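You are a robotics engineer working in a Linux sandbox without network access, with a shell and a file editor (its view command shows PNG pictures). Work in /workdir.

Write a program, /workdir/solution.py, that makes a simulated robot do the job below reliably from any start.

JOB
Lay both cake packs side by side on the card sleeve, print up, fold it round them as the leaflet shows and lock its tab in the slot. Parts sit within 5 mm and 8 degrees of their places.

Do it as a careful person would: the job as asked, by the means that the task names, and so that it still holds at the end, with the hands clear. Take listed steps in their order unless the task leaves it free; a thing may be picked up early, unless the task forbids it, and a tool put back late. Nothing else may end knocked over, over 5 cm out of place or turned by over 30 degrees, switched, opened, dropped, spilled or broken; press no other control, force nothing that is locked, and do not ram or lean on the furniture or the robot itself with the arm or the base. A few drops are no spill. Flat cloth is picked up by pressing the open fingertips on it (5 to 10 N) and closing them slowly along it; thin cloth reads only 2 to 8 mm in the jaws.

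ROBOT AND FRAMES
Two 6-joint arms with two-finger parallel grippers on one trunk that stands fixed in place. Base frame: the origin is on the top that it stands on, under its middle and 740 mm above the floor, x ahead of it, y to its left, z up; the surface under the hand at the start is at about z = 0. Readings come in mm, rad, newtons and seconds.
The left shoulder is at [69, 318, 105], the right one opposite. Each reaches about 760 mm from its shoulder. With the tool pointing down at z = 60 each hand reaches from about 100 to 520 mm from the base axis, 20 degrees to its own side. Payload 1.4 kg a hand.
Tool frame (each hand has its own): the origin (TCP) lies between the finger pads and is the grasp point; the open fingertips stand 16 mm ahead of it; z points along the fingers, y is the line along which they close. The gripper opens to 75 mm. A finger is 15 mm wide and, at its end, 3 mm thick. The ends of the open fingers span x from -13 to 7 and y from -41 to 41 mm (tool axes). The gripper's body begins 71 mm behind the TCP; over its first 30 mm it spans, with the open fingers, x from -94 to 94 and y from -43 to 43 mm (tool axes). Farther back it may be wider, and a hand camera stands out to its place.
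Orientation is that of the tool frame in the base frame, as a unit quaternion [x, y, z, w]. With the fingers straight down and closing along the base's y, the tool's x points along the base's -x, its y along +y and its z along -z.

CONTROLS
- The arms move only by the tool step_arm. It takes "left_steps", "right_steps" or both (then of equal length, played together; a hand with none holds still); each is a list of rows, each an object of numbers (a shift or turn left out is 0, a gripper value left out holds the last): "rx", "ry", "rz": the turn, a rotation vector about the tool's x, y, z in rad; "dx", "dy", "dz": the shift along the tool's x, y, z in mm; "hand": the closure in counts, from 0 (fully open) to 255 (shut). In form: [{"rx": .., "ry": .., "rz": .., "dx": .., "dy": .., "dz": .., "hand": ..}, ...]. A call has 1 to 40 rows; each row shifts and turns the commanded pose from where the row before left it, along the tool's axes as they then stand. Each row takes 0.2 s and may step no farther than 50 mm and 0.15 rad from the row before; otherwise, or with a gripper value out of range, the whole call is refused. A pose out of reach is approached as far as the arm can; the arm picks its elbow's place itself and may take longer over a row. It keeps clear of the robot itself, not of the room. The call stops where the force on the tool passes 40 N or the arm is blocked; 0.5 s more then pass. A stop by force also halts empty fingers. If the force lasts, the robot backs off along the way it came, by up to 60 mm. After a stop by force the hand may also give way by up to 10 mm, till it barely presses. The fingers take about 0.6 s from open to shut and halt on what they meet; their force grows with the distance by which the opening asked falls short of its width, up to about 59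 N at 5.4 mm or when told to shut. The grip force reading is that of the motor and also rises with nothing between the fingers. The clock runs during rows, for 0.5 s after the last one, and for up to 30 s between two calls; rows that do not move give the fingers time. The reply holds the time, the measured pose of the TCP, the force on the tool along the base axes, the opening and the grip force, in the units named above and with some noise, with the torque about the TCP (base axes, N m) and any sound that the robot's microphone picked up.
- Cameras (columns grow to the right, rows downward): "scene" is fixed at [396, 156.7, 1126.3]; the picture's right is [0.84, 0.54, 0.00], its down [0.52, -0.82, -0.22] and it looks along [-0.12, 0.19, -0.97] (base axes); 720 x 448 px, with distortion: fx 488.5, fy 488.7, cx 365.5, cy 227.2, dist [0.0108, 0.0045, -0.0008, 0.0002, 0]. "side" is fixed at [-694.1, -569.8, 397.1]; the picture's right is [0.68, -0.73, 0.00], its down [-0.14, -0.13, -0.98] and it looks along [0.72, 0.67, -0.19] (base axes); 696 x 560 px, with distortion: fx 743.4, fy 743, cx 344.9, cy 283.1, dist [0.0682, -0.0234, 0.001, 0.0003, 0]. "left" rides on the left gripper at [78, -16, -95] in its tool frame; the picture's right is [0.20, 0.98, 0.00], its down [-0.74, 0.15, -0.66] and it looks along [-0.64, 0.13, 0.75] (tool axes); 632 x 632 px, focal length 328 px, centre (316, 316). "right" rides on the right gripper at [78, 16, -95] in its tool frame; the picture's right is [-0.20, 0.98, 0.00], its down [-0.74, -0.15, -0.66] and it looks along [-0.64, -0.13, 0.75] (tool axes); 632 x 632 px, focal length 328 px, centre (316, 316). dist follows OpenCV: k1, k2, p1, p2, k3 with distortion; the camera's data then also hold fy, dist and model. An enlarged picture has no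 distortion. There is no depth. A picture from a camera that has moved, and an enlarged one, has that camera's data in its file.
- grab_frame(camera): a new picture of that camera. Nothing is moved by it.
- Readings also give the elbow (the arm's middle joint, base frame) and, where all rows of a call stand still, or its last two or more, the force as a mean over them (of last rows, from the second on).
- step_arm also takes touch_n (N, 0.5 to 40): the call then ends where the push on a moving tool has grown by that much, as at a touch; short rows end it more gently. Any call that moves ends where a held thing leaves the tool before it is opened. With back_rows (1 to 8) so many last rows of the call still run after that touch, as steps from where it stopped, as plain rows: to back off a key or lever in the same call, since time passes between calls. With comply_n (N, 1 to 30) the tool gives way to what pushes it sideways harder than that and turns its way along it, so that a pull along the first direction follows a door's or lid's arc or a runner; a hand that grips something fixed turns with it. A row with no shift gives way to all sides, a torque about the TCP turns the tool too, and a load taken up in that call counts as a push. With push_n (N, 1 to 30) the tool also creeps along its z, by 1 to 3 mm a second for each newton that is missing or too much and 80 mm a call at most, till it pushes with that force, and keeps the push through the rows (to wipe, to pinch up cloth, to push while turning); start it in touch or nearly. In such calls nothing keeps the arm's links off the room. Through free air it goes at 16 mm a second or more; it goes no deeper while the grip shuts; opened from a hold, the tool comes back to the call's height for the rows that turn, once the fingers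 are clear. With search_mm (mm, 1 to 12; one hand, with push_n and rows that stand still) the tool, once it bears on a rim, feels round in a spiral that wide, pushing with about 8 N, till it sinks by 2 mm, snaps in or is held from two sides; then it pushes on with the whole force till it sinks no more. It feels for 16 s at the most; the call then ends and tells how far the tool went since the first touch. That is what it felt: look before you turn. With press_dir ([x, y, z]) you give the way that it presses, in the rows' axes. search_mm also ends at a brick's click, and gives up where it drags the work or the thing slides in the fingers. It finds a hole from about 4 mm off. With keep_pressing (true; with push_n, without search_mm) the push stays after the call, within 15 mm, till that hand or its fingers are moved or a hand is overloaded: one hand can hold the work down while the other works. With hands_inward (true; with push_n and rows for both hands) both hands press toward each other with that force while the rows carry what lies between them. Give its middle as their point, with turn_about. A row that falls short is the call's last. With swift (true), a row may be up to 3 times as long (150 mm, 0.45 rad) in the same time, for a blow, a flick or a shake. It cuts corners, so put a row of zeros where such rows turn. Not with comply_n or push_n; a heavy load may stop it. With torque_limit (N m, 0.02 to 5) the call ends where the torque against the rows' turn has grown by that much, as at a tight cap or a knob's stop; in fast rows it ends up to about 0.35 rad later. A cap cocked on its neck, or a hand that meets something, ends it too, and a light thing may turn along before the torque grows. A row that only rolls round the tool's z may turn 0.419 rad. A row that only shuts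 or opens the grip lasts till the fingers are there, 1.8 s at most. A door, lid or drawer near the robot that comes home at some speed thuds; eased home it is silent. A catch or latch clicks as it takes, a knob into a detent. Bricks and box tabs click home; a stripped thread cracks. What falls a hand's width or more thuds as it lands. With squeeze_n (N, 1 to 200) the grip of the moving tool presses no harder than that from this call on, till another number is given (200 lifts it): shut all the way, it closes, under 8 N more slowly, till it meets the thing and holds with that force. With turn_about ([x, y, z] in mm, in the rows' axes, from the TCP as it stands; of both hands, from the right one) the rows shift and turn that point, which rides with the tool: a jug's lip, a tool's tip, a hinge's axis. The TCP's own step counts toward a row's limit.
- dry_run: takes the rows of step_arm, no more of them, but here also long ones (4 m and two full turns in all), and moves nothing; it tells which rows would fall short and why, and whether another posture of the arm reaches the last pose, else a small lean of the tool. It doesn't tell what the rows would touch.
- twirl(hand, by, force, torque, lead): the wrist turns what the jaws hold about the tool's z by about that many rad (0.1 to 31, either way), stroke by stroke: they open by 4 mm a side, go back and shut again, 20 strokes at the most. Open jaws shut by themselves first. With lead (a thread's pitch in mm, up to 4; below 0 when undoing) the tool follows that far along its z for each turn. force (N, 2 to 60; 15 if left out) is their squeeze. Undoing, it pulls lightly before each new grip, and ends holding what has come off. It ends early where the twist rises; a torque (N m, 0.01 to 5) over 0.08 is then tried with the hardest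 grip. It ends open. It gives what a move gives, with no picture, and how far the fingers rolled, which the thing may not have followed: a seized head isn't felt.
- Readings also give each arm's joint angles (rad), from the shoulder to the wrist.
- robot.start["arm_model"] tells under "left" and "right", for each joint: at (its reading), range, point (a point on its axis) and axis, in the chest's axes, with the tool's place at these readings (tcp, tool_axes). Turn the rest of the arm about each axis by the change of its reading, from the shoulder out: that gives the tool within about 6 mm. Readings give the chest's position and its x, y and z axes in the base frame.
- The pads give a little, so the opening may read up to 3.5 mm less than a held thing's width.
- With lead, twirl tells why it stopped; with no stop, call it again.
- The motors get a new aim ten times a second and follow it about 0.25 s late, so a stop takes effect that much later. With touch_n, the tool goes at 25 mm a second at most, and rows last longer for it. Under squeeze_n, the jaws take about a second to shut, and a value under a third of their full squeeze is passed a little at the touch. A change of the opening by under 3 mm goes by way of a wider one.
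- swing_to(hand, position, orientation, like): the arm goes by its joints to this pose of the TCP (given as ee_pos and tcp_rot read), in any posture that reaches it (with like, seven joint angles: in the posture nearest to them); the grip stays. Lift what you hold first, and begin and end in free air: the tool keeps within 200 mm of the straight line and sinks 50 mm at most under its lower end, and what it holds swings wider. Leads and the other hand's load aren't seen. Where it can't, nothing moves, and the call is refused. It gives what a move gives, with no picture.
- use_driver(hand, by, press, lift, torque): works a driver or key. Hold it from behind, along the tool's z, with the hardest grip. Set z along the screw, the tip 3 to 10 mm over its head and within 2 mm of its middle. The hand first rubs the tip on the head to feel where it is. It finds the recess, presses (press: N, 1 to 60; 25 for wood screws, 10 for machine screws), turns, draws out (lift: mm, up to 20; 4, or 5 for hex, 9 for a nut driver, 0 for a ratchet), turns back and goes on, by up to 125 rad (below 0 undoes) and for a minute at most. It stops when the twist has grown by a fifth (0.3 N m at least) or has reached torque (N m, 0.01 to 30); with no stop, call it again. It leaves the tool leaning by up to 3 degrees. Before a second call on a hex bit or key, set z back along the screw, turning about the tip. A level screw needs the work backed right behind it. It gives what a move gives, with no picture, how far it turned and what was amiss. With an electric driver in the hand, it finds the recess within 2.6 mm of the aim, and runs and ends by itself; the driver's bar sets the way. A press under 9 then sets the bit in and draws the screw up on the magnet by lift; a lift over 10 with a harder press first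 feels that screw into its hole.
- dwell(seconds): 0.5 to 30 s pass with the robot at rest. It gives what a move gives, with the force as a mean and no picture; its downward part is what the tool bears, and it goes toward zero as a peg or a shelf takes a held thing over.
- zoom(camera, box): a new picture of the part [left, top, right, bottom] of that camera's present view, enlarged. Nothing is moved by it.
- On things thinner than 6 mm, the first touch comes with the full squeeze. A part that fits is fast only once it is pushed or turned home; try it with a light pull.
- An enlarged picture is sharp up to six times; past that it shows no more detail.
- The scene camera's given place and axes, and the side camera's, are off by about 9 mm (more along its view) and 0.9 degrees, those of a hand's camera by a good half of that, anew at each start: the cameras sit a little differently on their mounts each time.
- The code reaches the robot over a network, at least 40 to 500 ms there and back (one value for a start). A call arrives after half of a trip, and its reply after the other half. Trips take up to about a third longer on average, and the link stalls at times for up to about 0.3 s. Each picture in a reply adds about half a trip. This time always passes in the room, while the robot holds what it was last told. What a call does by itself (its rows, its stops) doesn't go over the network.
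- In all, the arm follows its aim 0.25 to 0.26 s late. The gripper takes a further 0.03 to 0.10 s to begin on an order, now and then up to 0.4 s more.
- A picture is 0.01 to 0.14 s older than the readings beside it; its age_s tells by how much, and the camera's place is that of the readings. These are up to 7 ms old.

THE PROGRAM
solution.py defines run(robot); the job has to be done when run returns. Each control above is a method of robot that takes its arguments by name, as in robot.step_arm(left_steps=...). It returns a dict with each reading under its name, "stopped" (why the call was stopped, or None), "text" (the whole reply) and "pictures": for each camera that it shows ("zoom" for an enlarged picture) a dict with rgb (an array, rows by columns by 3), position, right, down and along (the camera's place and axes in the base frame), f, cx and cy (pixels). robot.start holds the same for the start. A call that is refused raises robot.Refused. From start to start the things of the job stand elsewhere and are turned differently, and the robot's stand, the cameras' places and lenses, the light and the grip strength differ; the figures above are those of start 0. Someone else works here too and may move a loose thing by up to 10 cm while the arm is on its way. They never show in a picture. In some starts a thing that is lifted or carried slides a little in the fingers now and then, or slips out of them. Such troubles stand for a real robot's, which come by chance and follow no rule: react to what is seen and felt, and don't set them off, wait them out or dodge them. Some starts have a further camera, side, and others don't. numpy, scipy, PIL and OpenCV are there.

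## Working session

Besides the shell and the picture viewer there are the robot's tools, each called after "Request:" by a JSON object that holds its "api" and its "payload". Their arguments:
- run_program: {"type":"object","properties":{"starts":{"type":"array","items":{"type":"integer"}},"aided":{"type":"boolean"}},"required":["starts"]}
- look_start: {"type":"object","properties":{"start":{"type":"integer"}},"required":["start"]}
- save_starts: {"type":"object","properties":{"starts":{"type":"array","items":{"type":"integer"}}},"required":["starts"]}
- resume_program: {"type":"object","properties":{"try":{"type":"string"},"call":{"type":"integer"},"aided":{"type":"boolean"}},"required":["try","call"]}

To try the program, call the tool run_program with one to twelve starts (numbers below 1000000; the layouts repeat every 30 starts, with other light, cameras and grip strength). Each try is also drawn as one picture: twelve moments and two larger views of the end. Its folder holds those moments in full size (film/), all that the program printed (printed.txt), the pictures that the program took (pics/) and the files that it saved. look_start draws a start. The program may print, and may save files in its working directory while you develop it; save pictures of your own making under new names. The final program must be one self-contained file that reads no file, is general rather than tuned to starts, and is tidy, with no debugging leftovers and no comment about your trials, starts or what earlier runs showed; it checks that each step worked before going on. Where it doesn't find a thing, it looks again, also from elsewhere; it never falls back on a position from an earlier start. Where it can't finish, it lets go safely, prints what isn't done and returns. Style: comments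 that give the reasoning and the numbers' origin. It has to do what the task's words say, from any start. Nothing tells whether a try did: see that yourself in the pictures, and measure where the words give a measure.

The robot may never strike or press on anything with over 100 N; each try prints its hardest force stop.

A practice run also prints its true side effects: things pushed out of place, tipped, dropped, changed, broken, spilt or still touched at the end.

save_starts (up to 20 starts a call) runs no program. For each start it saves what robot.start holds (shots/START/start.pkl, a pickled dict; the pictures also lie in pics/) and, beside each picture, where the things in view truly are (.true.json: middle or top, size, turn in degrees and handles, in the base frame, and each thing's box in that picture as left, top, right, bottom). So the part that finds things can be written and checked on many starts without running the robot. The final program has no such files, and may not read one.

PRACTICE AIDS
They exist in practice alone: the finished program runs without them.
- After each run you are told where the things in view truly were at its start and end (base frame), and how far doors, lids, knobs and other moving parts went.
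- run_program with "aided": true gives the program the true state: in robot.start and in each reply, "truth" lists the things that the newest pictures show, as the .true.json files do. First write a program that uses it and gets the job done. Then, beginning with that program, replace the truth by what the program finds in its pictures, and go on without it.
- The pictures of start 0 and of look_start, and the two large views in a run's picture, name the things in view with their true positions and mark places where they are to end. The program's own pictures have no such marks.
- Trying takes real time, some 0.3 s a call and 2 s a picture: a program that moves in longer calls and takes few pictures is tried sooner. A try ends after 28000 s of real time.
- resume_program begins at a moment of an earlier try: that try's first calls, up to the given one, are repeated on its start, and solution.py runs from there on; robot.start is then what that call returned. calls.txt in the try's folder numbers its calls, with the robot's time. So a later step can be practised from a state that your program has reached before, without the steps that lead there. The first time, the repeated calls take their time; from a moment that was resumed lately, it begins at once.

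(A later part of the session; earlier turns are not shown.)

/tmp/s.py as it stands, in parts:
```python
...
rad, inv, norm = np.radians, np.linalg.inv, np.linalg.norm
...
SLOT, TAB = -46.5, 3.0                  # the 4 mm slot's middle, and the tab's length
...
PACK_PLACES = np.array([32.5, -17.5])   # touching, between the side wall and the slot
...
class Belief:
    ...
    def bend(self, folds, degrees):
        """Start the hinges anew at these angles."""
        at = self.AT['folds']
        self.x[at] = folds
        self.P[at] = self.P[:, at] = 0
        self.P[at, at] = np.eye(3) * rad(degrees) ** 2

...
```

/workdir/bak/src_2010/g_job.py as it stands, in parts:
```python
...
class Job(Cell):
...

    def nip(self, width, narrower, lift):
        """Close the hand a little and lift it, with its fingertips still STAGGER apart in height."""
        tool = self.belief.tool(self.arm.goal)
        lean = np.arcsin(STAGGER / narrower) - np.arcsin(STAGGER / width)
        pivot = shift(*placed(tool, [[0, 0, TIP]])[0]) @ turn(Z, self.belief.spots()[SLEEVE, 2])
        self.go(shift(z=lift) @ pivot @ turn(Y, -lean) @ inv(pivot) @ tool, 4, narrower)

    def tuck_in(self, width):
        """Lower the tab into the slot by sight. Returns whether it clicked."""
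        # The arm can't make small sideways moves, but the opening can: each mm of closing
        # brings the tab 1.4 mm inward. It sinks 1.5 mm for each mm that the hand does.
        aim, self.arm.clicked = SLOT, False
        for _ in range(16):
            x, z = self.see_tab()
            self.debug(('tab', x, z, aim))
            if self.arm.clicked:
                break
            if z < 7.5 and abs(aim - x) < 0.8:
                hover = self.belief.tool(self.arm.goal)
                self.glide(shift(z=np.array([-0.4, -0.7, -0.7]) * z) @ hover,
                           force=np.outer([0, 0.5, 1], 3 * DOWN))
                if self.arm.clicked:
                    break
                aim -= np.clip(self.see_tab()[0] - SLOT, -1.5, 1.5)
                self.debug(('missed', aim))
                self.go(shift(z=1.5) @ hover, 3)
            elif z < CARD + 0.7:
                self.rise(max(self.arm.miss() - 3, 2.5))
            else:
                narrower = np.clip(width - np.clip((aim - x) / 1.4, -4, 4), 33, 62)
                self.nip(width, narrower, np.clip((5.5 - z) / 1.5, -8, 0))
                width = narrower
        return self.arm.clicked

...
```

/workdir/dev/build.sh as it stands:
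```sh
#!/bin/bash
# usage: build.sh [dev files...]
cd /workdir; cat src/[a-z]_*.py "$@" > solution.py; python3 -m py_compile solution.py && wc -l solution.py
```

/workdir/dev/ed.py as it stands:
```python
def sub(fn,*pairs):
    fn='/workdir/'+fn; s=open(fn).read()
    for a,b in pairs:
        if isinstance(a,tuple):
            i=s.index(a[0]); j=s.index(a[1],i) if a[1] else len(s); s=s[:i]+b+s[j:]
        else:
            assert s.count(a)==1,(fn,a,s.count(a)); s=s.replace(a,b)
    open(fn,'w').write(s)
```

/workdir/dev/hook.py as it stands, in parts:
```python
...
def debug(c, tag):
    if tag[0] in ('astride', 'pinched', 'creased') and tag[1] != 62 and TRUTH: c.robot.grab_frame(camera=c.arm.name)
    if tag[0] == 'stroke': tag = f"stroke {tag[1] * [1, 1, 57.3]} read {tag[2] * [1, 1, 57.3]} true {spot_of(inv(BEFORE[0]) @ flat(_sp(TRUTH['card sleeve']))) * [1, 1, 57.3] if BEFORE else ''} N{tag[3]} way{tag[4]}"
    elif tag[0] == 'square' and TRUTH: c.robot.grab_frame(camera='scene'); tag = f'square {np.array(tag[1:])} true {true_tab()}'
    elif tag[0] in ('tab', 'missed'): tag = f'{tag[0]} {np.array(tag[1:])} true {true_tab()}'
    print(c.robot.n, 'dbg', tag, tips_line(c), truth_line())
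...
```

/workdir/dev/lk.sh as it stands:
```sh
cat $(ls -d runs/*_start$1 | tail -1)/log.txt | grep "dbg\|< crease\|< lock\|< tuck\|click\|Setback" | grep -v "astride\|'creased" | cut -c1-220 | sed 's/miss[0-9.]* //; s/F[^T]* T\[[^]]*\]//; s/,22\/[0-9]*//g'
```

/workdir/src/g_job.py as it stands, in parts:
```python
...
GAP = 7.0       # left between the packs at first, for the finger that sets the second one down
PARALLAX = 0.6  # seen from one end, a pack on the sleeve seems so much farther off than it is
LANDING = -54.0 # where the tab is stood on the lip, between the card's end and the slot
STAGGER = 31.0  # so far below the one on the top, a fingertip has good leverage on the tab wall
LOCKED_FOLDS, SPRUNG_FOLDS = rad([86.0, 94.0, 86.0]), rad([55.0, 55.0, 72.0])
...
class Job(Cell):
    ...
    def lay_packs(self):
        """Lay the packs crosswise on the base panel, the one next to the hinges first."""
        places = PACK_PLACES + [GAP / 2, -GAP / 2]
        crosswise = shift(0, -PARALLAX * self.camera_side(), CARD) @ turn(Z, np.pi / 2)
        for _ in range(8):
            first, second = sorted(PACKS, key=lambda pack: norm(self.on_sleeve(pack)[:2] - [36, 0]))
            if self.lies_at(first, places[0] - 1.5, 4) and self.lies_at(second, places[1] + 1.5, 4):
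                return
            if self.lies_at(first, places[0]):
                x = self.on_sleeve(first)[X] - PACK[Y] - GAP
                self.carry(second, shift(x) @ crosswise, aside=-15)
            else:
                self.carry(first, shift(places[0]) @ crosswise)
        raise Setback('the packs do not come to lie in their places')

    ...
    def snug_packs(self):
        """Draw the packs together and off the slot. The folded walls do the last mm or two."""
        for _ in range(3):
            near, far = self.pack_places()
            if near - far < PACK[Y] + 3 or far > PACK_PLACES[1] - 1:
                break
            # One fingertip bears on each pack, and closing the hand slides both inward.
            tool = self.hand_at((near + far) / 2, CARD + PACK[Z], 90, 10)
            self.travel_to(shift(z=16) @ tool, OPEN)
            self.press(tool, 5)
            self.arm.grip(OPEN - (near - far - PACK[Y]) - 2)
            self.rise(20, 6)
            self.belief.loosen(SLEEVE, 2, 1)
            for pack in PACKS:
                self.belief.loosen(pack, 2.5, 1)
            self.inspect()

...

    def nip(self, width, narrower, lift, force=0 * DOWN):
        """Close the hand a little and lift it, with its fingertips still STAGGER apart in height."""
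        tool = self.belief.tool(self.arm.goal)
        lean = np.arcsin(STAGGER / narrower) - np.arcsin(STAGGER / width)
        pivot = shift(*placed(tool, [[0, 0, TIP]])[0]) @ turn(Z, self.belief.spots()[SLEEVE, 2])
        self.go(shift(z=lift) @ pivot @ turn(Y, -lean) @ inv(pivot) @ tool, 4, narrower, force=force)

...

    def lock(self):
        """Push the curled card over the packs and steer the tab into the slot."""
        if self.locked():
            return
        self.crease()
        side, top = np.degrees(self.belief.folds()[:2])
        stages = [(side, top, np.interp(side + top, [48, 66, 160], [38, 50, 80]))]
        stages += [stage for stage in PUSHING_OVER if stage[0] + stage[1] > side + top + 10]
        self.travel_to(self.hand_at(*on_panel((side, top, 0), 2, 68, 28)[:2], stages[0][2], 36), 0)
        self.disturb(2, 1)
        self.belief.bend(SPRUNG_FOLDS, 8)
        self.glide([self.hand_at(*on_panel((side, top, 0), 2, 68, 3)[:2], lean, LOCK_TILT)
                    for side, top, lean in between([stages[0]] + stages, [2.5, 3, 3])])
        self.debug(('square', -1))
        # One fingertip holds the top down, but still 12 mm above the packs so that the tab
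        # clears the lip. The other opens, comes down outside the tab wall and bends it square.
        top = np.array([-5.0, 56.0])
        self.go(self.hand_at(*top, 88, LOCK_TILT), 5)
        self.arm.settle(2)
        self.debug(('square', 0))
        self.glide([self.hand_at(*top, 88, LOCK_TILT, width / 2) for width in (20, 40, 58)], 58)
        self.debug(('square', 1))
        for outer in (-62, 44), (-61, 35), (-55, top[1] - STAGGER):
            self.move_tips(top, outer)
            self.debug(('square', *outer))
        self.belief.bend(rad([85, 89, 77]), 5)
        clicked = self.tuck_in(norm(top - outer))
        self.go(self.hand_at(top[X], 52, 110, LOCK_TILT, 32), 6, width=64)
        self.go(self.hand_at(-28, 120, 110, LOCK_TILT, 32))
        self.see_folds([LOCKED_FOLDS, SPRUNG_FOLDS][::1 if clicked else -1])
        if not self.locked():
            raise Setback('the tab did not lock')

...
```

Request:
{"api": "resume_program", "payload": {"try": "048_start63", "call": 160, "aided": true}}

```text
start 63: the program ran to its end; ended at 478 s after 61 calls; force stops 0; side effects: none; picture: runs/061_start63/film.png
truly, at the start (base frame, mm): card sleeve middle [201.0, 216.0, 1.0], turned 155.0 degrees; cake pack middle [332.0, 318.0, 20.0], turned 144.0 degrees; cake pack middle [359.0, 499.0, 20.0], turned 102.0 degrees; twin pack leaflet middle [411.0, 16.0, 133.0], turned -137.0 degrees; card sleeve tab wall middle [-10.0, 312.0, 8.0], turned to 20.0 degrees (shut 90.0, open 0.0); card sleeve top panel middle [57.0, 282.0, 1.0], turned to -0.0 degrees (shut 90.0, open 0.0); card sleeve side wall middle [126.0, 251.0, 1.0], turned to -0.0 degrees (shut 90.0, open 0.0)
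truly, at the end (base frame, mm): card sleeve middle [382.0, 422.0, 1.0], turned 111.0 degrees; cake pack middle [388.0, 408.0, 22.0], turned -159.0 degrees; cake pack middle [369.0, 454.0, 22.0], turned 21.0 degrees; card sleeve top panel middle [377.0, 433.0, 44.0], turned to 96.9 degrees (shut 90.0, open 0.0); card sleeve side wall middle [359.0, 481.0, 23.0], turned to 83.0 degrees (shut 90.0, open 0.0); twin pack leaflet middle [411.0, 16.0, 133.0], turned -137.0 degrees; card sleeve tab wall middle [398.0, 381.0, 23.0], turned to 81.8 degrees (shut 90.0, open 0.0)
truly, parts that move: card sleeve tab wall turns from 90 (shut) to 0 (open) degrees: 20 at the start, 19.8 to 140.8 on the way, 81.8 at the end; card sleeve top panel turns from 90 (shut) to 0 (open) degrees: -0 at the start, -0 to 96.9 on the way, 96.9 at the end; card sleeve side wall turns from 90 (shut) to 0 (open) degrees: -0 at the start, -0 to 92.1 on the way, 83 at the end
END 221 calls 203s T[382 422 111] f[83, 97, 82] P(-15.2,-0.6,22/90) P(34.5,0.7,22/90) | B[393 411 112] f[84 96 83] P(-16.4,-0.2,22/90) P(34.1,-0.4,22/90)
```

```bash
cd /workdir; bash dev/lk.sh 63
```

```text
174 dbg ('pinched', 0) B[210.8  -0.3  89.9] A[211.8  -0.3  89. ] w1.3  f[16, 13, 22] P(-16.2,0.3) P(34.9,0.4)
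191 < crease B[25.4 49.3 80.7] A[ 59.8  -4.4 120.1] w74.9  f[35, 28, 65] P(-16.2,0.3) P(34.5,-0.5)
194 dbg square [-1] true [-71.1  26.2] B[-0.4 -0.6 59.6] A[-0.4 -0.6 59.6] w0.0  f[92, 79, 65] P(-16.2,0.3) P(33.6,-0.1)
197 dbg square [0] true [-69.6  17.6] B[-5.6 -0.5 56. ] A[-5.6 -0.5 56. ] w0.0  f[92, 83, 65] P(-16.2,0.3) P(33.6,-0.1)
199 dbg square [1] true [-69.6  15.8] B[-63.4   0.8  57. ] A[-4.9  0.4 55. ] w58.5  f[92, 83, 65] P(-17.1,0.7) P(32.7,0.2)
201 dbg square [-62  44] true [-69.6  16. ] B[-63.4  -0.3  43.5] A[-6.1 -0.5 55.3] w58.5  f[92, 83, 65] P(-17.1,0.7) P(32.7,0.2)
203 dbg square [-61  35] true [-66.7  12.5] B[-63.   -0.2  32.7] A[-7.3 -0.6 53.5] w59.5  f[92, 84, 68] P(-17.1,0.7) P(32.7,0.2)
205 dbg square [-55.  25.] true [-55.6   9.7] B[-58.6  -0.7  22.5] A[-7.9 -1.1 53.7] w59.5  f[89, 87, 80] P(-17.1,0.7) P(32.7,0.2)
206 dbg tab [-55.7  10.2] true [-55.6   9.7] B[-57.   -0.1  23.9] A[-6.2 -0.5 54.9] w59.5  f[89, 87, 80] P(-17.1,0.7) P(32.7,0.2)
208 dbg tab [-54.5   7.6] true [-54.3   6.5] B[-55.4   0.2  22.8] A[-6.6 -0.1 53.3] w57.5  f[88, 90, 80] P(-17.1,0.7) P(32.7,0.2)
210 dbg square [9] true [-54.8   2.2] B[-55.4   0.8  19.3] A[-6.5  0.5 49.9] w57.7  f[87, 93, 76] P(-17.1,0.7) P(32.7,0.2)
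212 dbg square [54.2] true [-53.   2.] B[-54.9   0.4  19.8] A[-10.   -0.1  50. ] w54.1  f[92, 88, 84] P(-16.2,0.3) P(33.6,-0.1)
214 dbg square [51.] true [-50.3   2. ] B[-52.9  -1.1  19.8] A[-11.8  -1.3  50.4] w51.2  f[91, 88, 87] P(-17.1,0.7) P(32.7,0.2)
    215 heard: click
216 dbg square [47.8] true [-47.4   0.9] B[-50.7  -2.   17.9] A[-13.2  -2.2  48.8] w48.6  f[83, 97, 82] P(-14.9,0.3) P(34.5,0.7)
216 < tuck_in B[-50.7  -2.   17.9] A[-13.2  -2.2  48.8] w48.6  f[83, 97, 82] P(-14.9,0.3) P(34.5,0.7)
220 < lock B[-67.2  46.6 137.9] A[ -0.8  39.3 171.6] w74.9  f[83, 97, 82] P(-15.2,-0.6) P(34.5,0.7)
```

```bash
cd /workdir; python3 - <<'E'
import sys; sys.path.insert(0,'dev')
from ed import sub
old=open('bak/src_2010/g_job.py').read()
body=old[old.index("    def nip(self, width, narrower, lift):"):old.index("    def lock(self):")]
body=body.replace("-4, 4), 33, 62)","-4, 4), 40, 66)").replace("aim, self.arm.clicked = SLOT, False","aim, self.arm.clicked = SLOT + 0.3, False")
sub('src/g_job.py',
(("    def nip(self, width, narrower, lift","    def lock(self):"),body),
("(-55, top[1] - STAGGER):","(-56, 28), (-51, top[1] - STAGGER):"),
("self.belief.bend(rad([85, 89, 77]), 5)","self.belief.bend(rad([85, 88, 85]), 5)"),
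("LANDING = -54.0 # where the tab is stood on the lip, between the card's end and the slot\n",
 """# The hinges' spring leans the locked sleeve over till its tab wall bears on a pack, and shoves
# the packs along by up to 4 mm. Laid 2 mm toward the slot, they hold it more nearly square.
PACK_AIMS = PACK_PLACES - 2
"""),
("places = PACK_PLACES + [GAP / 2, -GAP / 2]","places = PACK_AIMS + [GAP / 2, -GAP / 2]"),
("far > PACK_PLACES[1] - 1:","far > PACK_AIMS[1] - 1:"),
("        self.debug(('square', -1))\n",""),("        self.debug(('square', 0))\n",""),("        self.debug(('square', 1))\n",""),("            self.debug(('square', *outer))\n",""),
)
E
dev/build.sh dev/hook.py
```

```text
2227 solution.py
```

Request:
{"api": "run_program", "payload": {"starts": [72,73,74,75,76,77,78,79,80,81,82,83], "aided": true}}

```text
start 72: the program ran to its end; ended at 520 s after 209 calls; force stops 0; side effects: none; picture: runs/062_start72/film.png
truly, at the start (base frame, mm): card sleeve middle [225.0, 228.0, 1.0], turned -155.0 degrees; cake pack middle [374.0, 334.0, 20.0], turned -141.0 degrees; cake pack middle [353.0, 557.0, 20.0], turned -180.0 degrees; twin pack leaflet middle [422.0, 89.0, 133.0], turned -117.0 degrees; card sleeve side wall middle [150.0, 193.0, 1.0], turned to -0.0 degrees (shut 90.0, open 0.0); card sleeve top panel middle [82.0, 161.0, 1.0], turned to -0.0 degrees (shut 90.0, open 0.0)
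truly, at the end (base frame, mm): card sleeve middle [388.0, 481.0, 1.0], turned 119.0 degrees; cake pack middle [396.0, 463.0, 22.0], turned -151.0 degrees; cake pack middle [373.0, 507.0, 22.0], turned -151.0 degrees; card sleeve tab wall middle [410.0, 441.0, 23.0], turned to 90.2 degrees (shut 90.0, open 0.0); card sleeve top panel middle [384.0, 487.0, 45.0], turned to 90.9 degrees (shut 90.0, open 0.0); card sleeve side wall middle [358.0, 534.0, 23.0], turned to 89.0 degrees (shut 90.0, open 0.0); twin pack leaflet middle [422.0, 89.0, 133.0], turned -117.0 degrees
truly, parts that move: card sleeve side wall turns from 90 (shut) to 0 (open) degrees: -0 at the start, -0.1 to 101.2 on the way, 89 at the end; card sleeve top panel turns from 90 (shut) to 0 (open) degrees: -0 at the start, -0.2 to 90.9 on the way, 90.9 at the end; card sleeve tab wall turns from 90 (shut) to 0 (open) degrees: 20 at the start, 19.4 to 141.5 on the way, 90.2 at the end
Both packs are in the sleeve, and its tab is locked.
END 209 calls 790s T[388 481 119] f[89, 91, 90] P(-19.6,1.7,22/90) P(30.0,0.5,22/90) | B[386 474 121] f[89 91 90] P(-19.5,0.7,22/90) P(31.2,-0.7,22/90)

start 73: the program ran to its end; ended at 72 s after 38 calls; force stops 0; side effects: none; picture: runs/062_start73/film.png
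truly, at the start (base frame, mm): card sleeve middle [237.0, 332.0, 1.0], turned -143.0 degrees; cake pack middle [342.0, 441.0, 20.0], turned 118.0 degrees; cake pack middle [431.0, 338.0, 20.0], turned -102.0 degrees; card sleeve side wall middle [171.0, 283.0, 1.0], turned to -0.0 degrees (shut 90.0, open 0.0); twin pack leaflet middle [292.0, 51.0, 133.0], turned -140.0 degrees; card sleeve top panel middle [111.0, 238.0, 1.0], turned to -0.0 degrees (shut 90.0, open 0.0); card sleeve tab wall middle [52.0, 194.0, 8.0], turned to 20.0 degrees (shut 90.0, open 0.0)
truly, at the end (base frame, mm): card sleeve middle [237.0, 332.0, 1.0], turned -143.0 degrees; cake pack middle [342.0, 441.0, 20.0], turned 118.0 degrees; cake pack middle [431.0, 338.0, 20.0], turned -102.0 degrees; card sleeve side wall middle [171.0, 283.0, 1.0], turned to -0.0 degrees (shut 90.0, open 0.0); card sleeve top panel middle [111.0, 238.0, 1.0], turned to -0.0 degrees (shut 90.0, open 0.0); card sleeve tab wall middle [52.0, 194.0, 8.0], turned to 20.0 degrees (shut 90.0, open 0.0); twin pack leaflet middle [292.0, 51.0, 133.0], turned -140.0 degrees
truly, parts that move: card sleeve side wall turns from 90 (shut) to 0 (open) degrees: -0 at the start, -0 to -0 on the way, -0 at the end; card sleeve top panel turns from 90 (shut) to 0 (open) degrees: -0 at the start, -0 to -0 on the way, -0 at the end; card sleeve tab wall turns from 90 (shut) to 0 (open) degrees: 20 at the start, 20 to 20 on the way, 20 at the end
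Setback: there is no way to bring the sleeve to a place with room for folding
Setback: there is no way to bring the sleeve to a place with room for folding
Setback: there is no way to bring the sleeve to a place with room for folding
Setback: there is no way to bring the sleeve to a place with room for folding
Setback: there is no way to bring the sleeve to a place with room for folding
Setback: there is no way to bring the sleeve to a place with room for folding
Setback: there is no way to bring the sleeve to a place with room for folding
Setback: there is no way to bring the sleeve to a place with room for folding
Setback: there is no way to bring the sleeve to a place with room for folding
Setback: there is no way to bring the sleeve to a place with room for folding
Giving up, as it kept going wrong. Not done: making room for the fold, laying the packs on the sleeve, drawing the packs together, folding and locking, taking the hand away.
END 38 calls 149s T[ 237  332 -143] f[0, 0, 20] P(-149.5,-23.9,20/81) P(-158.5,112.0,20/41) | B[ 239  330 -144] f[ 0  0 20] P(-149.0,-24.6,20/82) P(-157.9,110.6,20/41)

start 74: the program ran to its end; ended at 565 s after 306 calls; force stops 0; side effects: none; picture: runs/062_start74/film.png
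truly, at the start (base frame, mm): card sleeve middle [101.0, 138.0, 1.0], turned -120.0 degrees; cake pack middle [265.0, 219.0, 20.0], turned -147.0 degrees; cake pack middle [272.0, 417.0, 20.0], turned -161.0 degrees; twin pack leaflet middle [257.0, -39.0, 133.0], turned -138.0 degrees; card sleeve tab wall middle [-16.0, -61.0, 8.0], turned to 20.0 degrees (shut 90.0, open 0.0); card sleeve top panel middle [21.0, 3.0, 1.0], turned to -0.0 degrees (shut 90.0, open 0.0); card sleeve side wall middle [59.0, 67.0, 1.0], turned to -0.0 degrees (shut 90.0, open 0.0)
truly, at the end (base frame, mm): card sleeve middle [362.0, 421.0, 1.0], turned 129.0 degrees; cake pack middle [343.0, 445.0, 22.0], turned -141.0 degrees; cake pack middle [375.0, 406.0, 22.0], turned -141.0 degrees; card sleeve tab wall middle [391.0, 385.0, 23.0], turned to 88.4 degrees (shut 90.0, open 0.0); card sleeve top panel middle [357.0, 427.0, 45.0], turned to 90.3 degrees (shut 90.0, open 0.0); twin pack leaflet middle [257.0, -39.0, 133.0], turned -138.0 degrees; card sleeve side wall middle [324.0, 468.0, 23.0], turned to 89.5 degrees (shut 90.0, open 0.0)
truly, parts that move: card sleeve tab wall turns from 90 (shut) to 0 (open) degrees: 20 at the start, 19.6 to 140.8 on the way, 88.4 at the end; card sleeve top panel turns from 90 (shut) to 0 (open) degrees: -0 at the start, -0.1 to 90.3 on the way, 90.3 at the end; card sleeve side wall turns from 90 (shut) to 0 (open) degrees: -0 at the start, -0.1 to 97.3 on the way, 89.5 at the end
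Setback: the fingers came down on something
Setback: the fingers came down on something
Both packs are in the sleeve, and its tab is locked.
END 306 calls 914s T[362 421 129] f[90, 90, 88] P(30.6,-0.3,22/90) P(-19.8,-0.7,22/90) | B[361 417 129] f[89 91 87] P(30.1,-0.6,22/89) P(-19.7,-1.0,22/89)

start 75: the program ran to its end; ended at 733 s after 309 calls; force stops 0; side effects: sleeve top is still touched; picture: runs/062_start75/film.png
truly, at the start (base frame, mm): card sleeve middle [227.0, 326.0, 1.0], turned -158.0 degrees; cake pack middle [307.0, 492.0, 20.0], turned -89.0 degrees; cake pack middle [528.0, 436.0, 20.0], turned 62.0 degrees; card sleeve side wall middle [151.0, 295.0, 1.0], turned to -0.0 degrees (shut 90.0, open 0.0); card sleeve top panel middle [81.0, 266.0, 1.0], turned to -0.0 degrees (shut 90.0, open 0.0); card sleeve tab wall middle [13.0, 238.0, 8.0], turned to 20.0 degrees (shut 90.0, open 0.0); twin pack leaflet middle [342.0, 126.0, 133.0], turned -136.0 degrees
truly, at the end (base frame, mm): card sleeve middle [473.0, 515.0, 1.0], turned 146.0 degrees; cake pack middle [498.0, 506.0, 22.0], turned -124.0 degrees; cake pack middle [455.0, 531.0, 22.0], turned 56.0 degrees; card sleeve tab wall middle [502.0, 495.0, 102.0], turned to 71.9 degrees (shut 90.0, open 0.0); card sleeve top panel middle [453.0, 528.0, 79.0], turned to 54.8 degrees (shut 90.0, open 0.0); card sleeve side wall middle [421.0, 550.0, 23.0], turned to 85.1 degrees (shut 90.0, open 0.0); twin pack leaflet middle [342.0, 126.0, 133.0], turned -136.0 degrees
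truly, parts that move: card sleeve side wall turns from 90 (shut) to 0 (open) degrees: -0 at the start, -0 to 106.4 on the way, 85.1 at the end; card sleeve top panel turns from 90 (shut) to 0 (open) degrees: -0 at the start, -0.1 to 76.5 on the way, 54.8 at the end; card sleeve tab wall turns from 90 (shut) to 0 (open) degrees: 20 at the start, 19.5 to 140.4 on the way, 71.9 at the end
Setback: the hand cannot reach that far
Setback: the hand cannot reach that far
Setback: the hand cannot reach that far
Setback: the hand cannot reach that far
Setback: the hand cannot reach that far
Setback: the hand cannot reach that far
Setback: the hand cannot reach that far
Setback: the hand cannot reach that far
Setback: the arm finds no free way
Setback: the hand cannot reach that far
Giving up, as it kept going wrong. Not done: folding and locking, taking the hand away.
END 309 calls 1216s T[473 515 146] f[85, 55, 72] P(-25.8,-6.5,22/90) P(23.9,-3.2,22/90) | B[482 516 150] f[55 55 72] P(-28.0,-6.1,22/90) P(21.9,-3.3,22/90)

start 76: the program ran to its end; ended at 502 s after 267 calls; force stops 0; side effects: none; picture: runs/062_start76/film.png
truly, at the start (base frame, mm): card sleeve middle [266.0, 244.0, 1.0], turned -150.0 degrees; cake pack middle [323.0, 477.0, 20.0], turned -58.0 degrees; cake pack middle [594.0, 417.0, 20.0], turned 93.0 degrees; twin pack leaflet middle [459.0, 61.0, 133.0], turned -121.0 degrees; card sleeve side wall middle [195.0, 203.0, 1.0], turned to -0.0 degrees (shut 90.0, open 0.0); card sleeve top panel middle [129.0, 166.0, 1.0], turned to -0.0 degrees (shut 90.0, open 0.0); card sleeve tab wall middle [65.0, 129.0, 8.0], turned to 20.0 degrees (shut 90.0, open 0.0)
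truly, at the end (base frame, mm): card sleeve middle [350.0, 418.0, 1.0], turned 114.0 degrees; cake pack middle [334.0, 448.0, 22.0], turned -156.0 degrees; cake pack middle [356.0, 403.0, 22.0], turned 24.0 degrees; twin pack leaflet middle [459.0, 61.0, 133.0], turned -121.0 degrees; card sleeve tab wall middle [368.0, 378.0, 24.0], turned to 85.6 degrees (shut 90.0, open 0.0); card sleeve top panel middle [345.0, 429.0, 45.0], turned to 95.3 degrees (shut 90.0, open 0.0); card sleeve side wall middle [324.0, 476.0, 23.0], turned to 84.3 degrees (shut 90.0, open 0.0)
truly, parts that move: card sleeve side wall turns from 90 (shut) to 0 (open) degrees: -0 at the start, -0.1 to 100.2 on the way, 84.3 at the end; card sleeve top panel turns from 90 (shut) to 0 (open) degrees: -0 at the start, -0 to 95.3 on the way, 95.3 at the end; card sleeve tab wall turns from 90 (shut) to 0 (open) degrees: 20 at the start, 19.5 to 139.9 on the way, 85.6 at the end
Setback: the tab did not lock
Both packs are in the sleeve, and its tab is locked.
END 267 calls 846s T[350 418 114] f[84, 95, 86] P(33.9,2.4,22/90) P(-16.1,0.6,22/90) | B[346 420 114] f[83 96 85] P(34.4,1.6,22/90) P(-15.5,0.1,22/90)

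start 77: the program ran to its end; ended at 462 s after 206 calls; force stops 0; side effects: none; picture: runs/062_start77/film.png
truly, at the start (base frame, mm): card sleeve middle [226.0, 260.0, 1.0], turned -108.0 degrees; cake pack middle [271.0, 432.0, 20.0], turned 108.0 degrees; cake pack middle [411.0, 528.0, 20.0], turned -11.0 degrees; card sleeve tab wall middle [154.0, 40.0, 8.0], turned to 20.0 degrees (shut 90.0, open 0.0); twin pack leaflet middle [433.0, 90.0, 133.0], turned -144.0 degrees; card sleeve side wall middle [200.0, 182.0, 1.0], turned to -0.0 degrees (shut 90.0, open 0.0); card sleeve top panel middle [177.0, 110.0, 1.0], turned to -0.0 degrees (shut 90.0, open 0.0)
truly, at the end (base frame, mm): card sleeve middle [436.0, 487.0, 1.0], turned 125.0 degrees; cake pack middle [446.0, 473.0, 22.0], turned 35.0 degrees; cake pack middle [417.0, 514.0, 22.0], turned 35.0 degrees; card sleeve tab wall middle [462.0, 449.0, 23.0], turned to 85.7 degrees (shut 90.0, open 0.0); card sleeve top panel middle [431.0, 494.0, 44.0], turned to 92.9 degrees (shut 90.0, open 0.0); card sleeve side wall middle [401.0, 538.0, 23.0], turned to 87.0 degrees (shut 90.0, open 0.0); twin pack leaflet middle [433.0, 90.0, 133.0], turned -144.0 degrees
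truly, parts that move: card sleeve tab wall turns from 90 (shut) to 0 (open) degrees: 20 at the start, 19.3 to 141.7 on the way, 85.7 at the end; card sleeve side wall turns from 90 (shut) to 0 (open) degrees: -0 at the start, -0.1 to 99 on the way, 87 at the end; card sleeve top panel turns from 90 (shut) to 0 (open) degrees: -0 at the start, -0.1 to 92.9 on the way, 92.9 at the end
Both packs are in the sleeve, and its tab is locked.
END 206 calls 751s T[436 487 125] f[87, 93, 86] P(-17.2,-0.2,22/90) P(33.0,0.1,22/90) | B[434 488 125] f[86 93 85] P(33.9,0.1,22/90) P(-17.2,-0.6,22/89)

start 78: the program ran to its end; ended at 464 s after 242 calls; force stops 0; side effects: none; picture: runs/062_start78/film.png
truly, at the start (base frame, mm): card sleeve middle [197.0, 407.0, 1.0], turned -106.0 degrees; cake pack middle [362.0, 257.0, 20.0], turned -36.0 degrees; cake pack middle [424.0, 450.0, 20.0], turned -51.0 degrees; twin pack leaflet middle [360.0, -29.0, 133.0], turned -139.0 degrees; card sleeve side wall middle [174.0, 328.0, 1.0], turned to -0.0 degrees (shut 90.0, open 0.0); card sleeve top panel middle [153.0, 256.0, 1.0], turned to -0.0 degrees (shut 90.0, open 0.0)
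truly, at the end (base frame, mm): card sleeve middle [400.0, 475.0, 1.0], turned 135.0 degrees; cake pack middle [413.0, 461.0, 22.0], turned 45.0 degrees; cake pack middle [378.0, 496.0, 22.0], turned -135.0 degrees; card sleeve tab wall middle [432.0, 443.0, 24.0], turned to 88.6 degrees (shut 90.0, open 0.0); card sleeve top panel middle [394.0, 481.0, 45.0], turned to 91.7 degrees (shut 90.0, open 0.0); twin pack leaflet middle [360.0, -29.0, 133.0], turned -139.0 degrees; card sleeve side wall middle [357.0, 518.0, 23.0], turned to 87.9 degrees (shut 90.0, open 0.0)
truly, parts that move: card sleeve side wall turns from 90 (shut) to 0 (open) degrees: -0 at the start, -0 to 101.3 on the way, 87.9 at the end; card sleeve top panel turns from 90 (shut) to 0 (open) degrees: -0 at the start, -0.1 to 91.7 on the way, 91.7 at the end; card sleeve tab wall turns from 90 (shut) to 0 (open) degrees: 20 at the start, 19.5 to 141 on the way, 88.6 at the end
Setback: the tab did not lock
Both packs are in the sleeve, and its tab is locked.
END 242 calls 777s T[400 475 135] f[88, 92, 89] P(-19.1,0.7,22/90) P(30.4,0.7,22/90) | B[407 473 135] f[87 92 88] P(-17.9,0.2,22/90) P(31.9,0.3,22/90)

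start 79: the program ran to its end; ended at 577 s after 283 calls; force stops 0; side effects: none; picture: runs/062_start79/film.png
truly, at the start (base frame, mm): card sleeve middle [70.0, -131.0, 1.0], turned 100.0 degrees; cake pack middle [191.0, -403.0, 20.0], turned 115.0 degrees; cake pack middle [46.0, -511.0, 20.0], turned -34.0 degrees; card sleeve tab wall middle [29.0, 97.0, 8.0], turned to 20.0 degrees (shut 90.0, open 0.0)
truly, at the end (base frame, mm): card sleeve middle [15.0, -653.0, 1.0], turned 1.0 degrees; cake pack middle [-5.0, -653.0, 22.0], turned 91.0 degrees; cake pack middle [45.0, -650.0, 22.0], turned -89.0 degrees; card sleeve top panel middle [22.0, -652.0, 45.0], turned to 89.5 degrees (shut 90.0, open 0.0); card sleeve tab wall middle [-32.0, -653.0, 24.0], turned to 90.1 degrees (shut 90.0, open 0.0); card sleeve side wall middle [76.0, -651.0, 23.0], turned to 90.1 degrees (shut 90.0, open 0.0); twin pack leaflet middle [-189.0, -217.0, 133.0], turned 96.0 degrees
truly, parts that move: card sleeve tab wall turns from 90 (shut) to 0 (open) degrees: 20 at the start, 19.4 to 142.9 on the way, 90.1 at the end; card sleeve side wall turns from 90 (shut) to 0 (open) degrees: -0 at the start, -0.1 to 97 on the way, 90.1 at the end; card sleeve top panel turns from 90 (shut) to 0 (open) degrees: -0 at the start, -0.2 to 89.5 on the way, 89.5 at the end
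Setback: right hand out of reach, approached as far as the arm can: row 29 (row 29: the arm would meet the robot's body
Setback: right hand out of reach, approached as far as the arm can: row 2 (row 2: the arm would meet the robot's body; 
Setback: right hand out of reach, approached as far as the arm can: row 7 (row 7: the arm would meet the robot's body; 
Both packs are in the sleeve, and its tab is locked.
END 283 calls 879s T[  15 -653    1] f[90, 90, 90] P(-20.0,0.3,22/90) P(30.0,2.5,22/90) | B[   2 -655    2] f[89 90 90] P(30.2,1.5,22/90) P(-20.3,0.2,22/90)

start 80: the program ran to its end; ended at 370 s after 164 calls; force stops 0; side effects: none; picture: runs/062_start80/film.png
truly, at the start (base frame, mm): card sleeve middle [237.0, 248.0, 1.0], turned 174.0 degrees; cake pack middle [347.0, 428.0, 20.0], turned 173.0 degrees; cake pack middle [448.0, 574.0, 20.0], turned 142.0 degrees; twin pack leaflet middle [405.0, 79.0, 133.0], turned -133.0 degrees; card sleeve side wall middle [155.0, 256.0, 1.0], turned to -0.0 degrees (shut 90.0, open 0.0); card sleeve top panel middle [80.0, 264.0, 1.0], turned to -0.0 degrees (shut 90.0, open 0.0); card sleeve tab wall middle [7.0, 271.0, 8.0], turned to 20.0 degrees (shut 90.0, open 0.0)
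truly, at the end (base frame, mm): card sleeve middle [368.0, 450.0, 1.0], turned 117.0 degrees; cake pack middle [378.0, 434.0, 22.0], turned 27.0 degrees; cake pack middle [353.0, 478.0, 22.0], turned -152.0 degrees; card sleeve tab wall middle [389.0, 409.0, 23.0], turned to 86.3 degrees (shut 90.0, open 0.0); card sleeve top panel middle [364.0, 458.0, 44.0], turned to 92.4 degrees (shut 90.0, open 0.0); card sleeve side wall middle [339.0, 504.0, 23.0], turned to 87.5 degrees (shut 90.0, open 0.0); twin pack leaflet middle [405.0, 79.0, 133.0], turned -133.0 degrees
truly, parts that move: card sleeve side wall turns from 90 (shut) to 0 (open) degrees: -0 at the start, -0 to 94.7 on the way, 87.5 at the end; card sleeve top panel turns from 90 (shut) to 0 (open) degrees: -0 at the start, -0.2 to 92.4 on the way, 92.4 at the end; card sleeve tab wall turns from 90 (shut) to 0 (open) degrees: 20 at the start, 19.9 to 141 on the way, 86.3 at the end
Both packs are in the sleeve, and its tab is locked.
END 164 calls 609s T[368 450 117] f[88, 92, 86] P(-18.8,-1.6,22/90) P(31.8,0.7,22/91) | B[374 449 117] f[87 93 86] P(33.0,-0.3,22/90) P(-17.7,-1.9,22/90)

start 81: the program ran to its end; ended at 495 s after 203 calls; force stops 1, the hardest at 40 N; side effects: none; picture: runs/062_start81/film.png
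truly, at the start (base frame, mm): card sleeve middle [134.0, 188.0, 1.0], turned -92.0 degrees; cake pack middle [221.0, 357.0, 20.0], turned 124.0 degrees; cake pack middle [279.0, 547.0, 20.0], turned -89.0 degrees; card sleeve tab wall middle [127.0, -43.0, 8.0], turned to 20.0 degrees (shut 90.0, open 0.0); twin pack leaflet middle [425.0, 227.0, 133.0], turned -94.0 degrees; card sleeve top panel middle [129.0, 31.0, 1.0], turned to -0.0 degrees (shut 90.0, open 0.0)
truly, at the end (base frame, mm): card sleeve middle [152.0, 611.0, 1.0], turned 171.0 degrees; cake pack middle [172.0, 610.0, 22.0], turned -99.0 degrees; cake pack middle [122.0, 617.0, 22.0], turned -99.0 degrees
truly, parts that move: card sleeve tab wall turns from 90 (shut) to 0 (open) degrees: 20 at the start, 19.7 to 141.7 on the way, 87.6 at the end; card sleeve top panel turns from 90 (shut) to 0 (open) degrees: -0 at the start, -0.3 to 91.5 on the way, 91.5 at the end; card sleeve side wall turns from 90 (shut) to 0 (open) degrees: -0 at the start, -0.2 to 95.7 on the way, 88.4 at the end
Setback: stopped in row 21 (left hand): the force on the tool passed its limit at 40 N (the readings are from after the
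Both packs are in the sleeve, and its tab is locked.
END 203 calls 767s T[152 611 171] f[88, 92, 88] P(-19.9,-2.1,22/90) P(30.6,-1.2,22/90) | B[164 598 171] f[88 92 87] P(-18.7,-3.3,22/90) P(31.3,-2.3,22/90)

start 82: the program ran to its end; ended at 442 s after 178 calls; force stops 0; side effects: none; picture: runs/062_start82/film.png
truly, at the start (base frame, mm): card sleeve middle [226.0, 321.0, 1.0], turned 143.0 degrees; cake pack middle [398.0, 350.0, 20.0], turned 122.0 degrees; cake pack middle [343.0, 544.0, 20.0], turned 8.0 degrees; card sleeve tab wall middle [42.0, 461.0, 8.0], turned to 20.0 degrees (shut 90.0, open 0.0); card sleeve top panel middle [100.0, 417.0, 1.0], turned to -0.0 degrees (shut 90.0, open 0.0); card sleeve side wall middle [160.0, 371.0, 1.0], turned to -0.0 degrees (shut 90.0, open 0.0); twin pack leaflet middle [451.0, 51.0, 133.0], turned -139.0 degrees
truly, at the end (base frame, mm): card sleeve middle [434.0, 480.0, 1.0], turned 115.0 degrees; cake pack middle [420.0, 509.0, 22.0], turned -155.0 degrees; cake pack middle [442.0, 464.0, 22.0], turned 25.0 degrees; card sleeve top panel middle [429.0, 489.0, 44.0], turned to 94.1 degrees (shut 90.0, open 0.0); card sleeve side wall middle [407.0, 536.0, 23.0], turned to 85.8 degrees (shut 90.0, open 0.0); card sleeve tab wall middle [453.0, 439.0, 23.0], turned to 85.7 degrees (shut 90.0, open 0.0); twin pack leaflet middle [451.0, 51.0, 133.0], turned -139.0 degrees
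truly, parts that move: card sleeve tab wall turns from 90 (shut) to 0 (open) degrees: 20 at the start, 19.6 to 140.7 on the way, 85.7 at the end; card sleeve top panel turns from 90 (shut) to 0 (open) degrees: -0 at the start, -0.3 to 94.1 on the way, 94.1 at the end; card sleeve side wall turns from 90 (shut) to 0 (open) degrees: -0 at the start, -0 to 95.4 on the way, 85.8 at the end
Both packs are in the sleeve, and its tab is locked.
END 178 calls 711s T[434 480 115] f[86, 94, 86] P(32.2,0.4,22/90) P(-17.9,-0.5,22/90) | B[432 475 116] f[85 95 85] P(-16.8,-1.8,22/90) P(33.3,-0.7,22/90)

start 83: the program ran to its end; ended at 481 s after 228 calls; force stops 0; side effects: none; picture: runs/062_start83/film.png
truly, at the start (base frame, mm): card sleeve middle [162.0, 171.0, 1.0], turned -178.0 degrees; cake pack middle [233.0, 328.0, 20.0], turned -167.0 degrees; cake pack middle [371.0, 417.0, 20.0], turned -95.0 degrees; twin pack leaflet middle [416.0, 67.0, 133.0], turned -147.0 degrees; card sleeve side wall middle [80.0, 168.0, 1.0], turned to -0.0 degrees (shut 90.0, open 0.0); card sleeve top panel middle [5.0, 166.0, 1.0], turned to -0.0 degrees (shut 90.0, open 0.0)
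truly, at the end (base frame, mm): card sleeve middle [472.0, 484.0, 1.0], turned 121.0 degrees; cake pack middle [480.0, 470.0, 22.0], turned -149.0 degrees; cake pack middle [454.0, 512.0, 22.0], turned -149.0 degrees; card sleeve tab wall middle [495.0, 446.0, 23.0], turned to 85.5 degrees (shut 90.0, open 0.0); card sleeve top panel middle [466.0, 493.0, 44.0], turned to 95.6 degrees (shut 90.0, open 0.0); twin pack leaflet middle [416.0, 67.0, 133.0], turned -147.0 degrees; card sleeve side wall middle [440.0, 537.0, 23.0], turned to 84.2 degrees (shut 90.0, open 0.0)
truly, parts that move: card sleeve side wall turns from 90 (shut) to 0 (open) degrees: -0 at the start, -0.2 to 101.1 on the way, 84.2 at the end; card sleeve top panel turns from 90 (shut) to 0 (open) degrees: -0 at the start, -0.9 to 95.6 on the way, 95.6 at the end; card sleeve tab wall turns from 90 (shut) to 0 (open) degrees: 20 at the start, 12.9 to 142.9 on the way, 85.5 at the end
Both packs are in the sleeve, and its tab is locked.
END 228 calls 812s T[472 484 121] f[84, 96, 86] P(-16.1,0.4,22/90) P(33.3,1.0,22/90) | B[490 499 122] f[83 96 85] P(-15.5,0.0,22/89) P(34.4,0.1,22/90)
```

```bash
cd /workdir; wc -l src/*.py; ls runs | tail -20; cat dev/lk.sh; cat dev/log.sh
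```

```text
   182 src/a_geometry.py
   261 src/b_things.py
   378 src/c_belief.py
   398 src/d_plans.py
   109 src/e_motion.py
   270 src/f_cell.py
   478 src/g_job.py
  2076 total
054_start61
055_start70
056_start63
057_start63
058_start63
059_start63
060_start63
061_start63
062_start72
062_start73
062_start74
062_start75
062_start76
062_start77
062_start78
062_start79
062_start80
062_start81
062_start82
062_start83
cat $(ls -d runs/*_start$1 | tail -1)/log.txt | grep "dbg\|< crease\|< lock\|< tuck\|click\|Setback" | grep -v "astride\|'creased" | cut -c1-220 | sed 's/miss[0-9.]* //; s/F[^T]* T\[[^]]*\]//; s/,22\/[0-9]*//g'
#!/bin/bash
# usage: log.sh START [grep -v pattern] [cols]
d=$(ls -d /workdir/runs/*_start$1 | tail -1); echo $d; grep -Ev "${2:-travel miss}" $d/log.txt | cut -c1-${3:-210}
```

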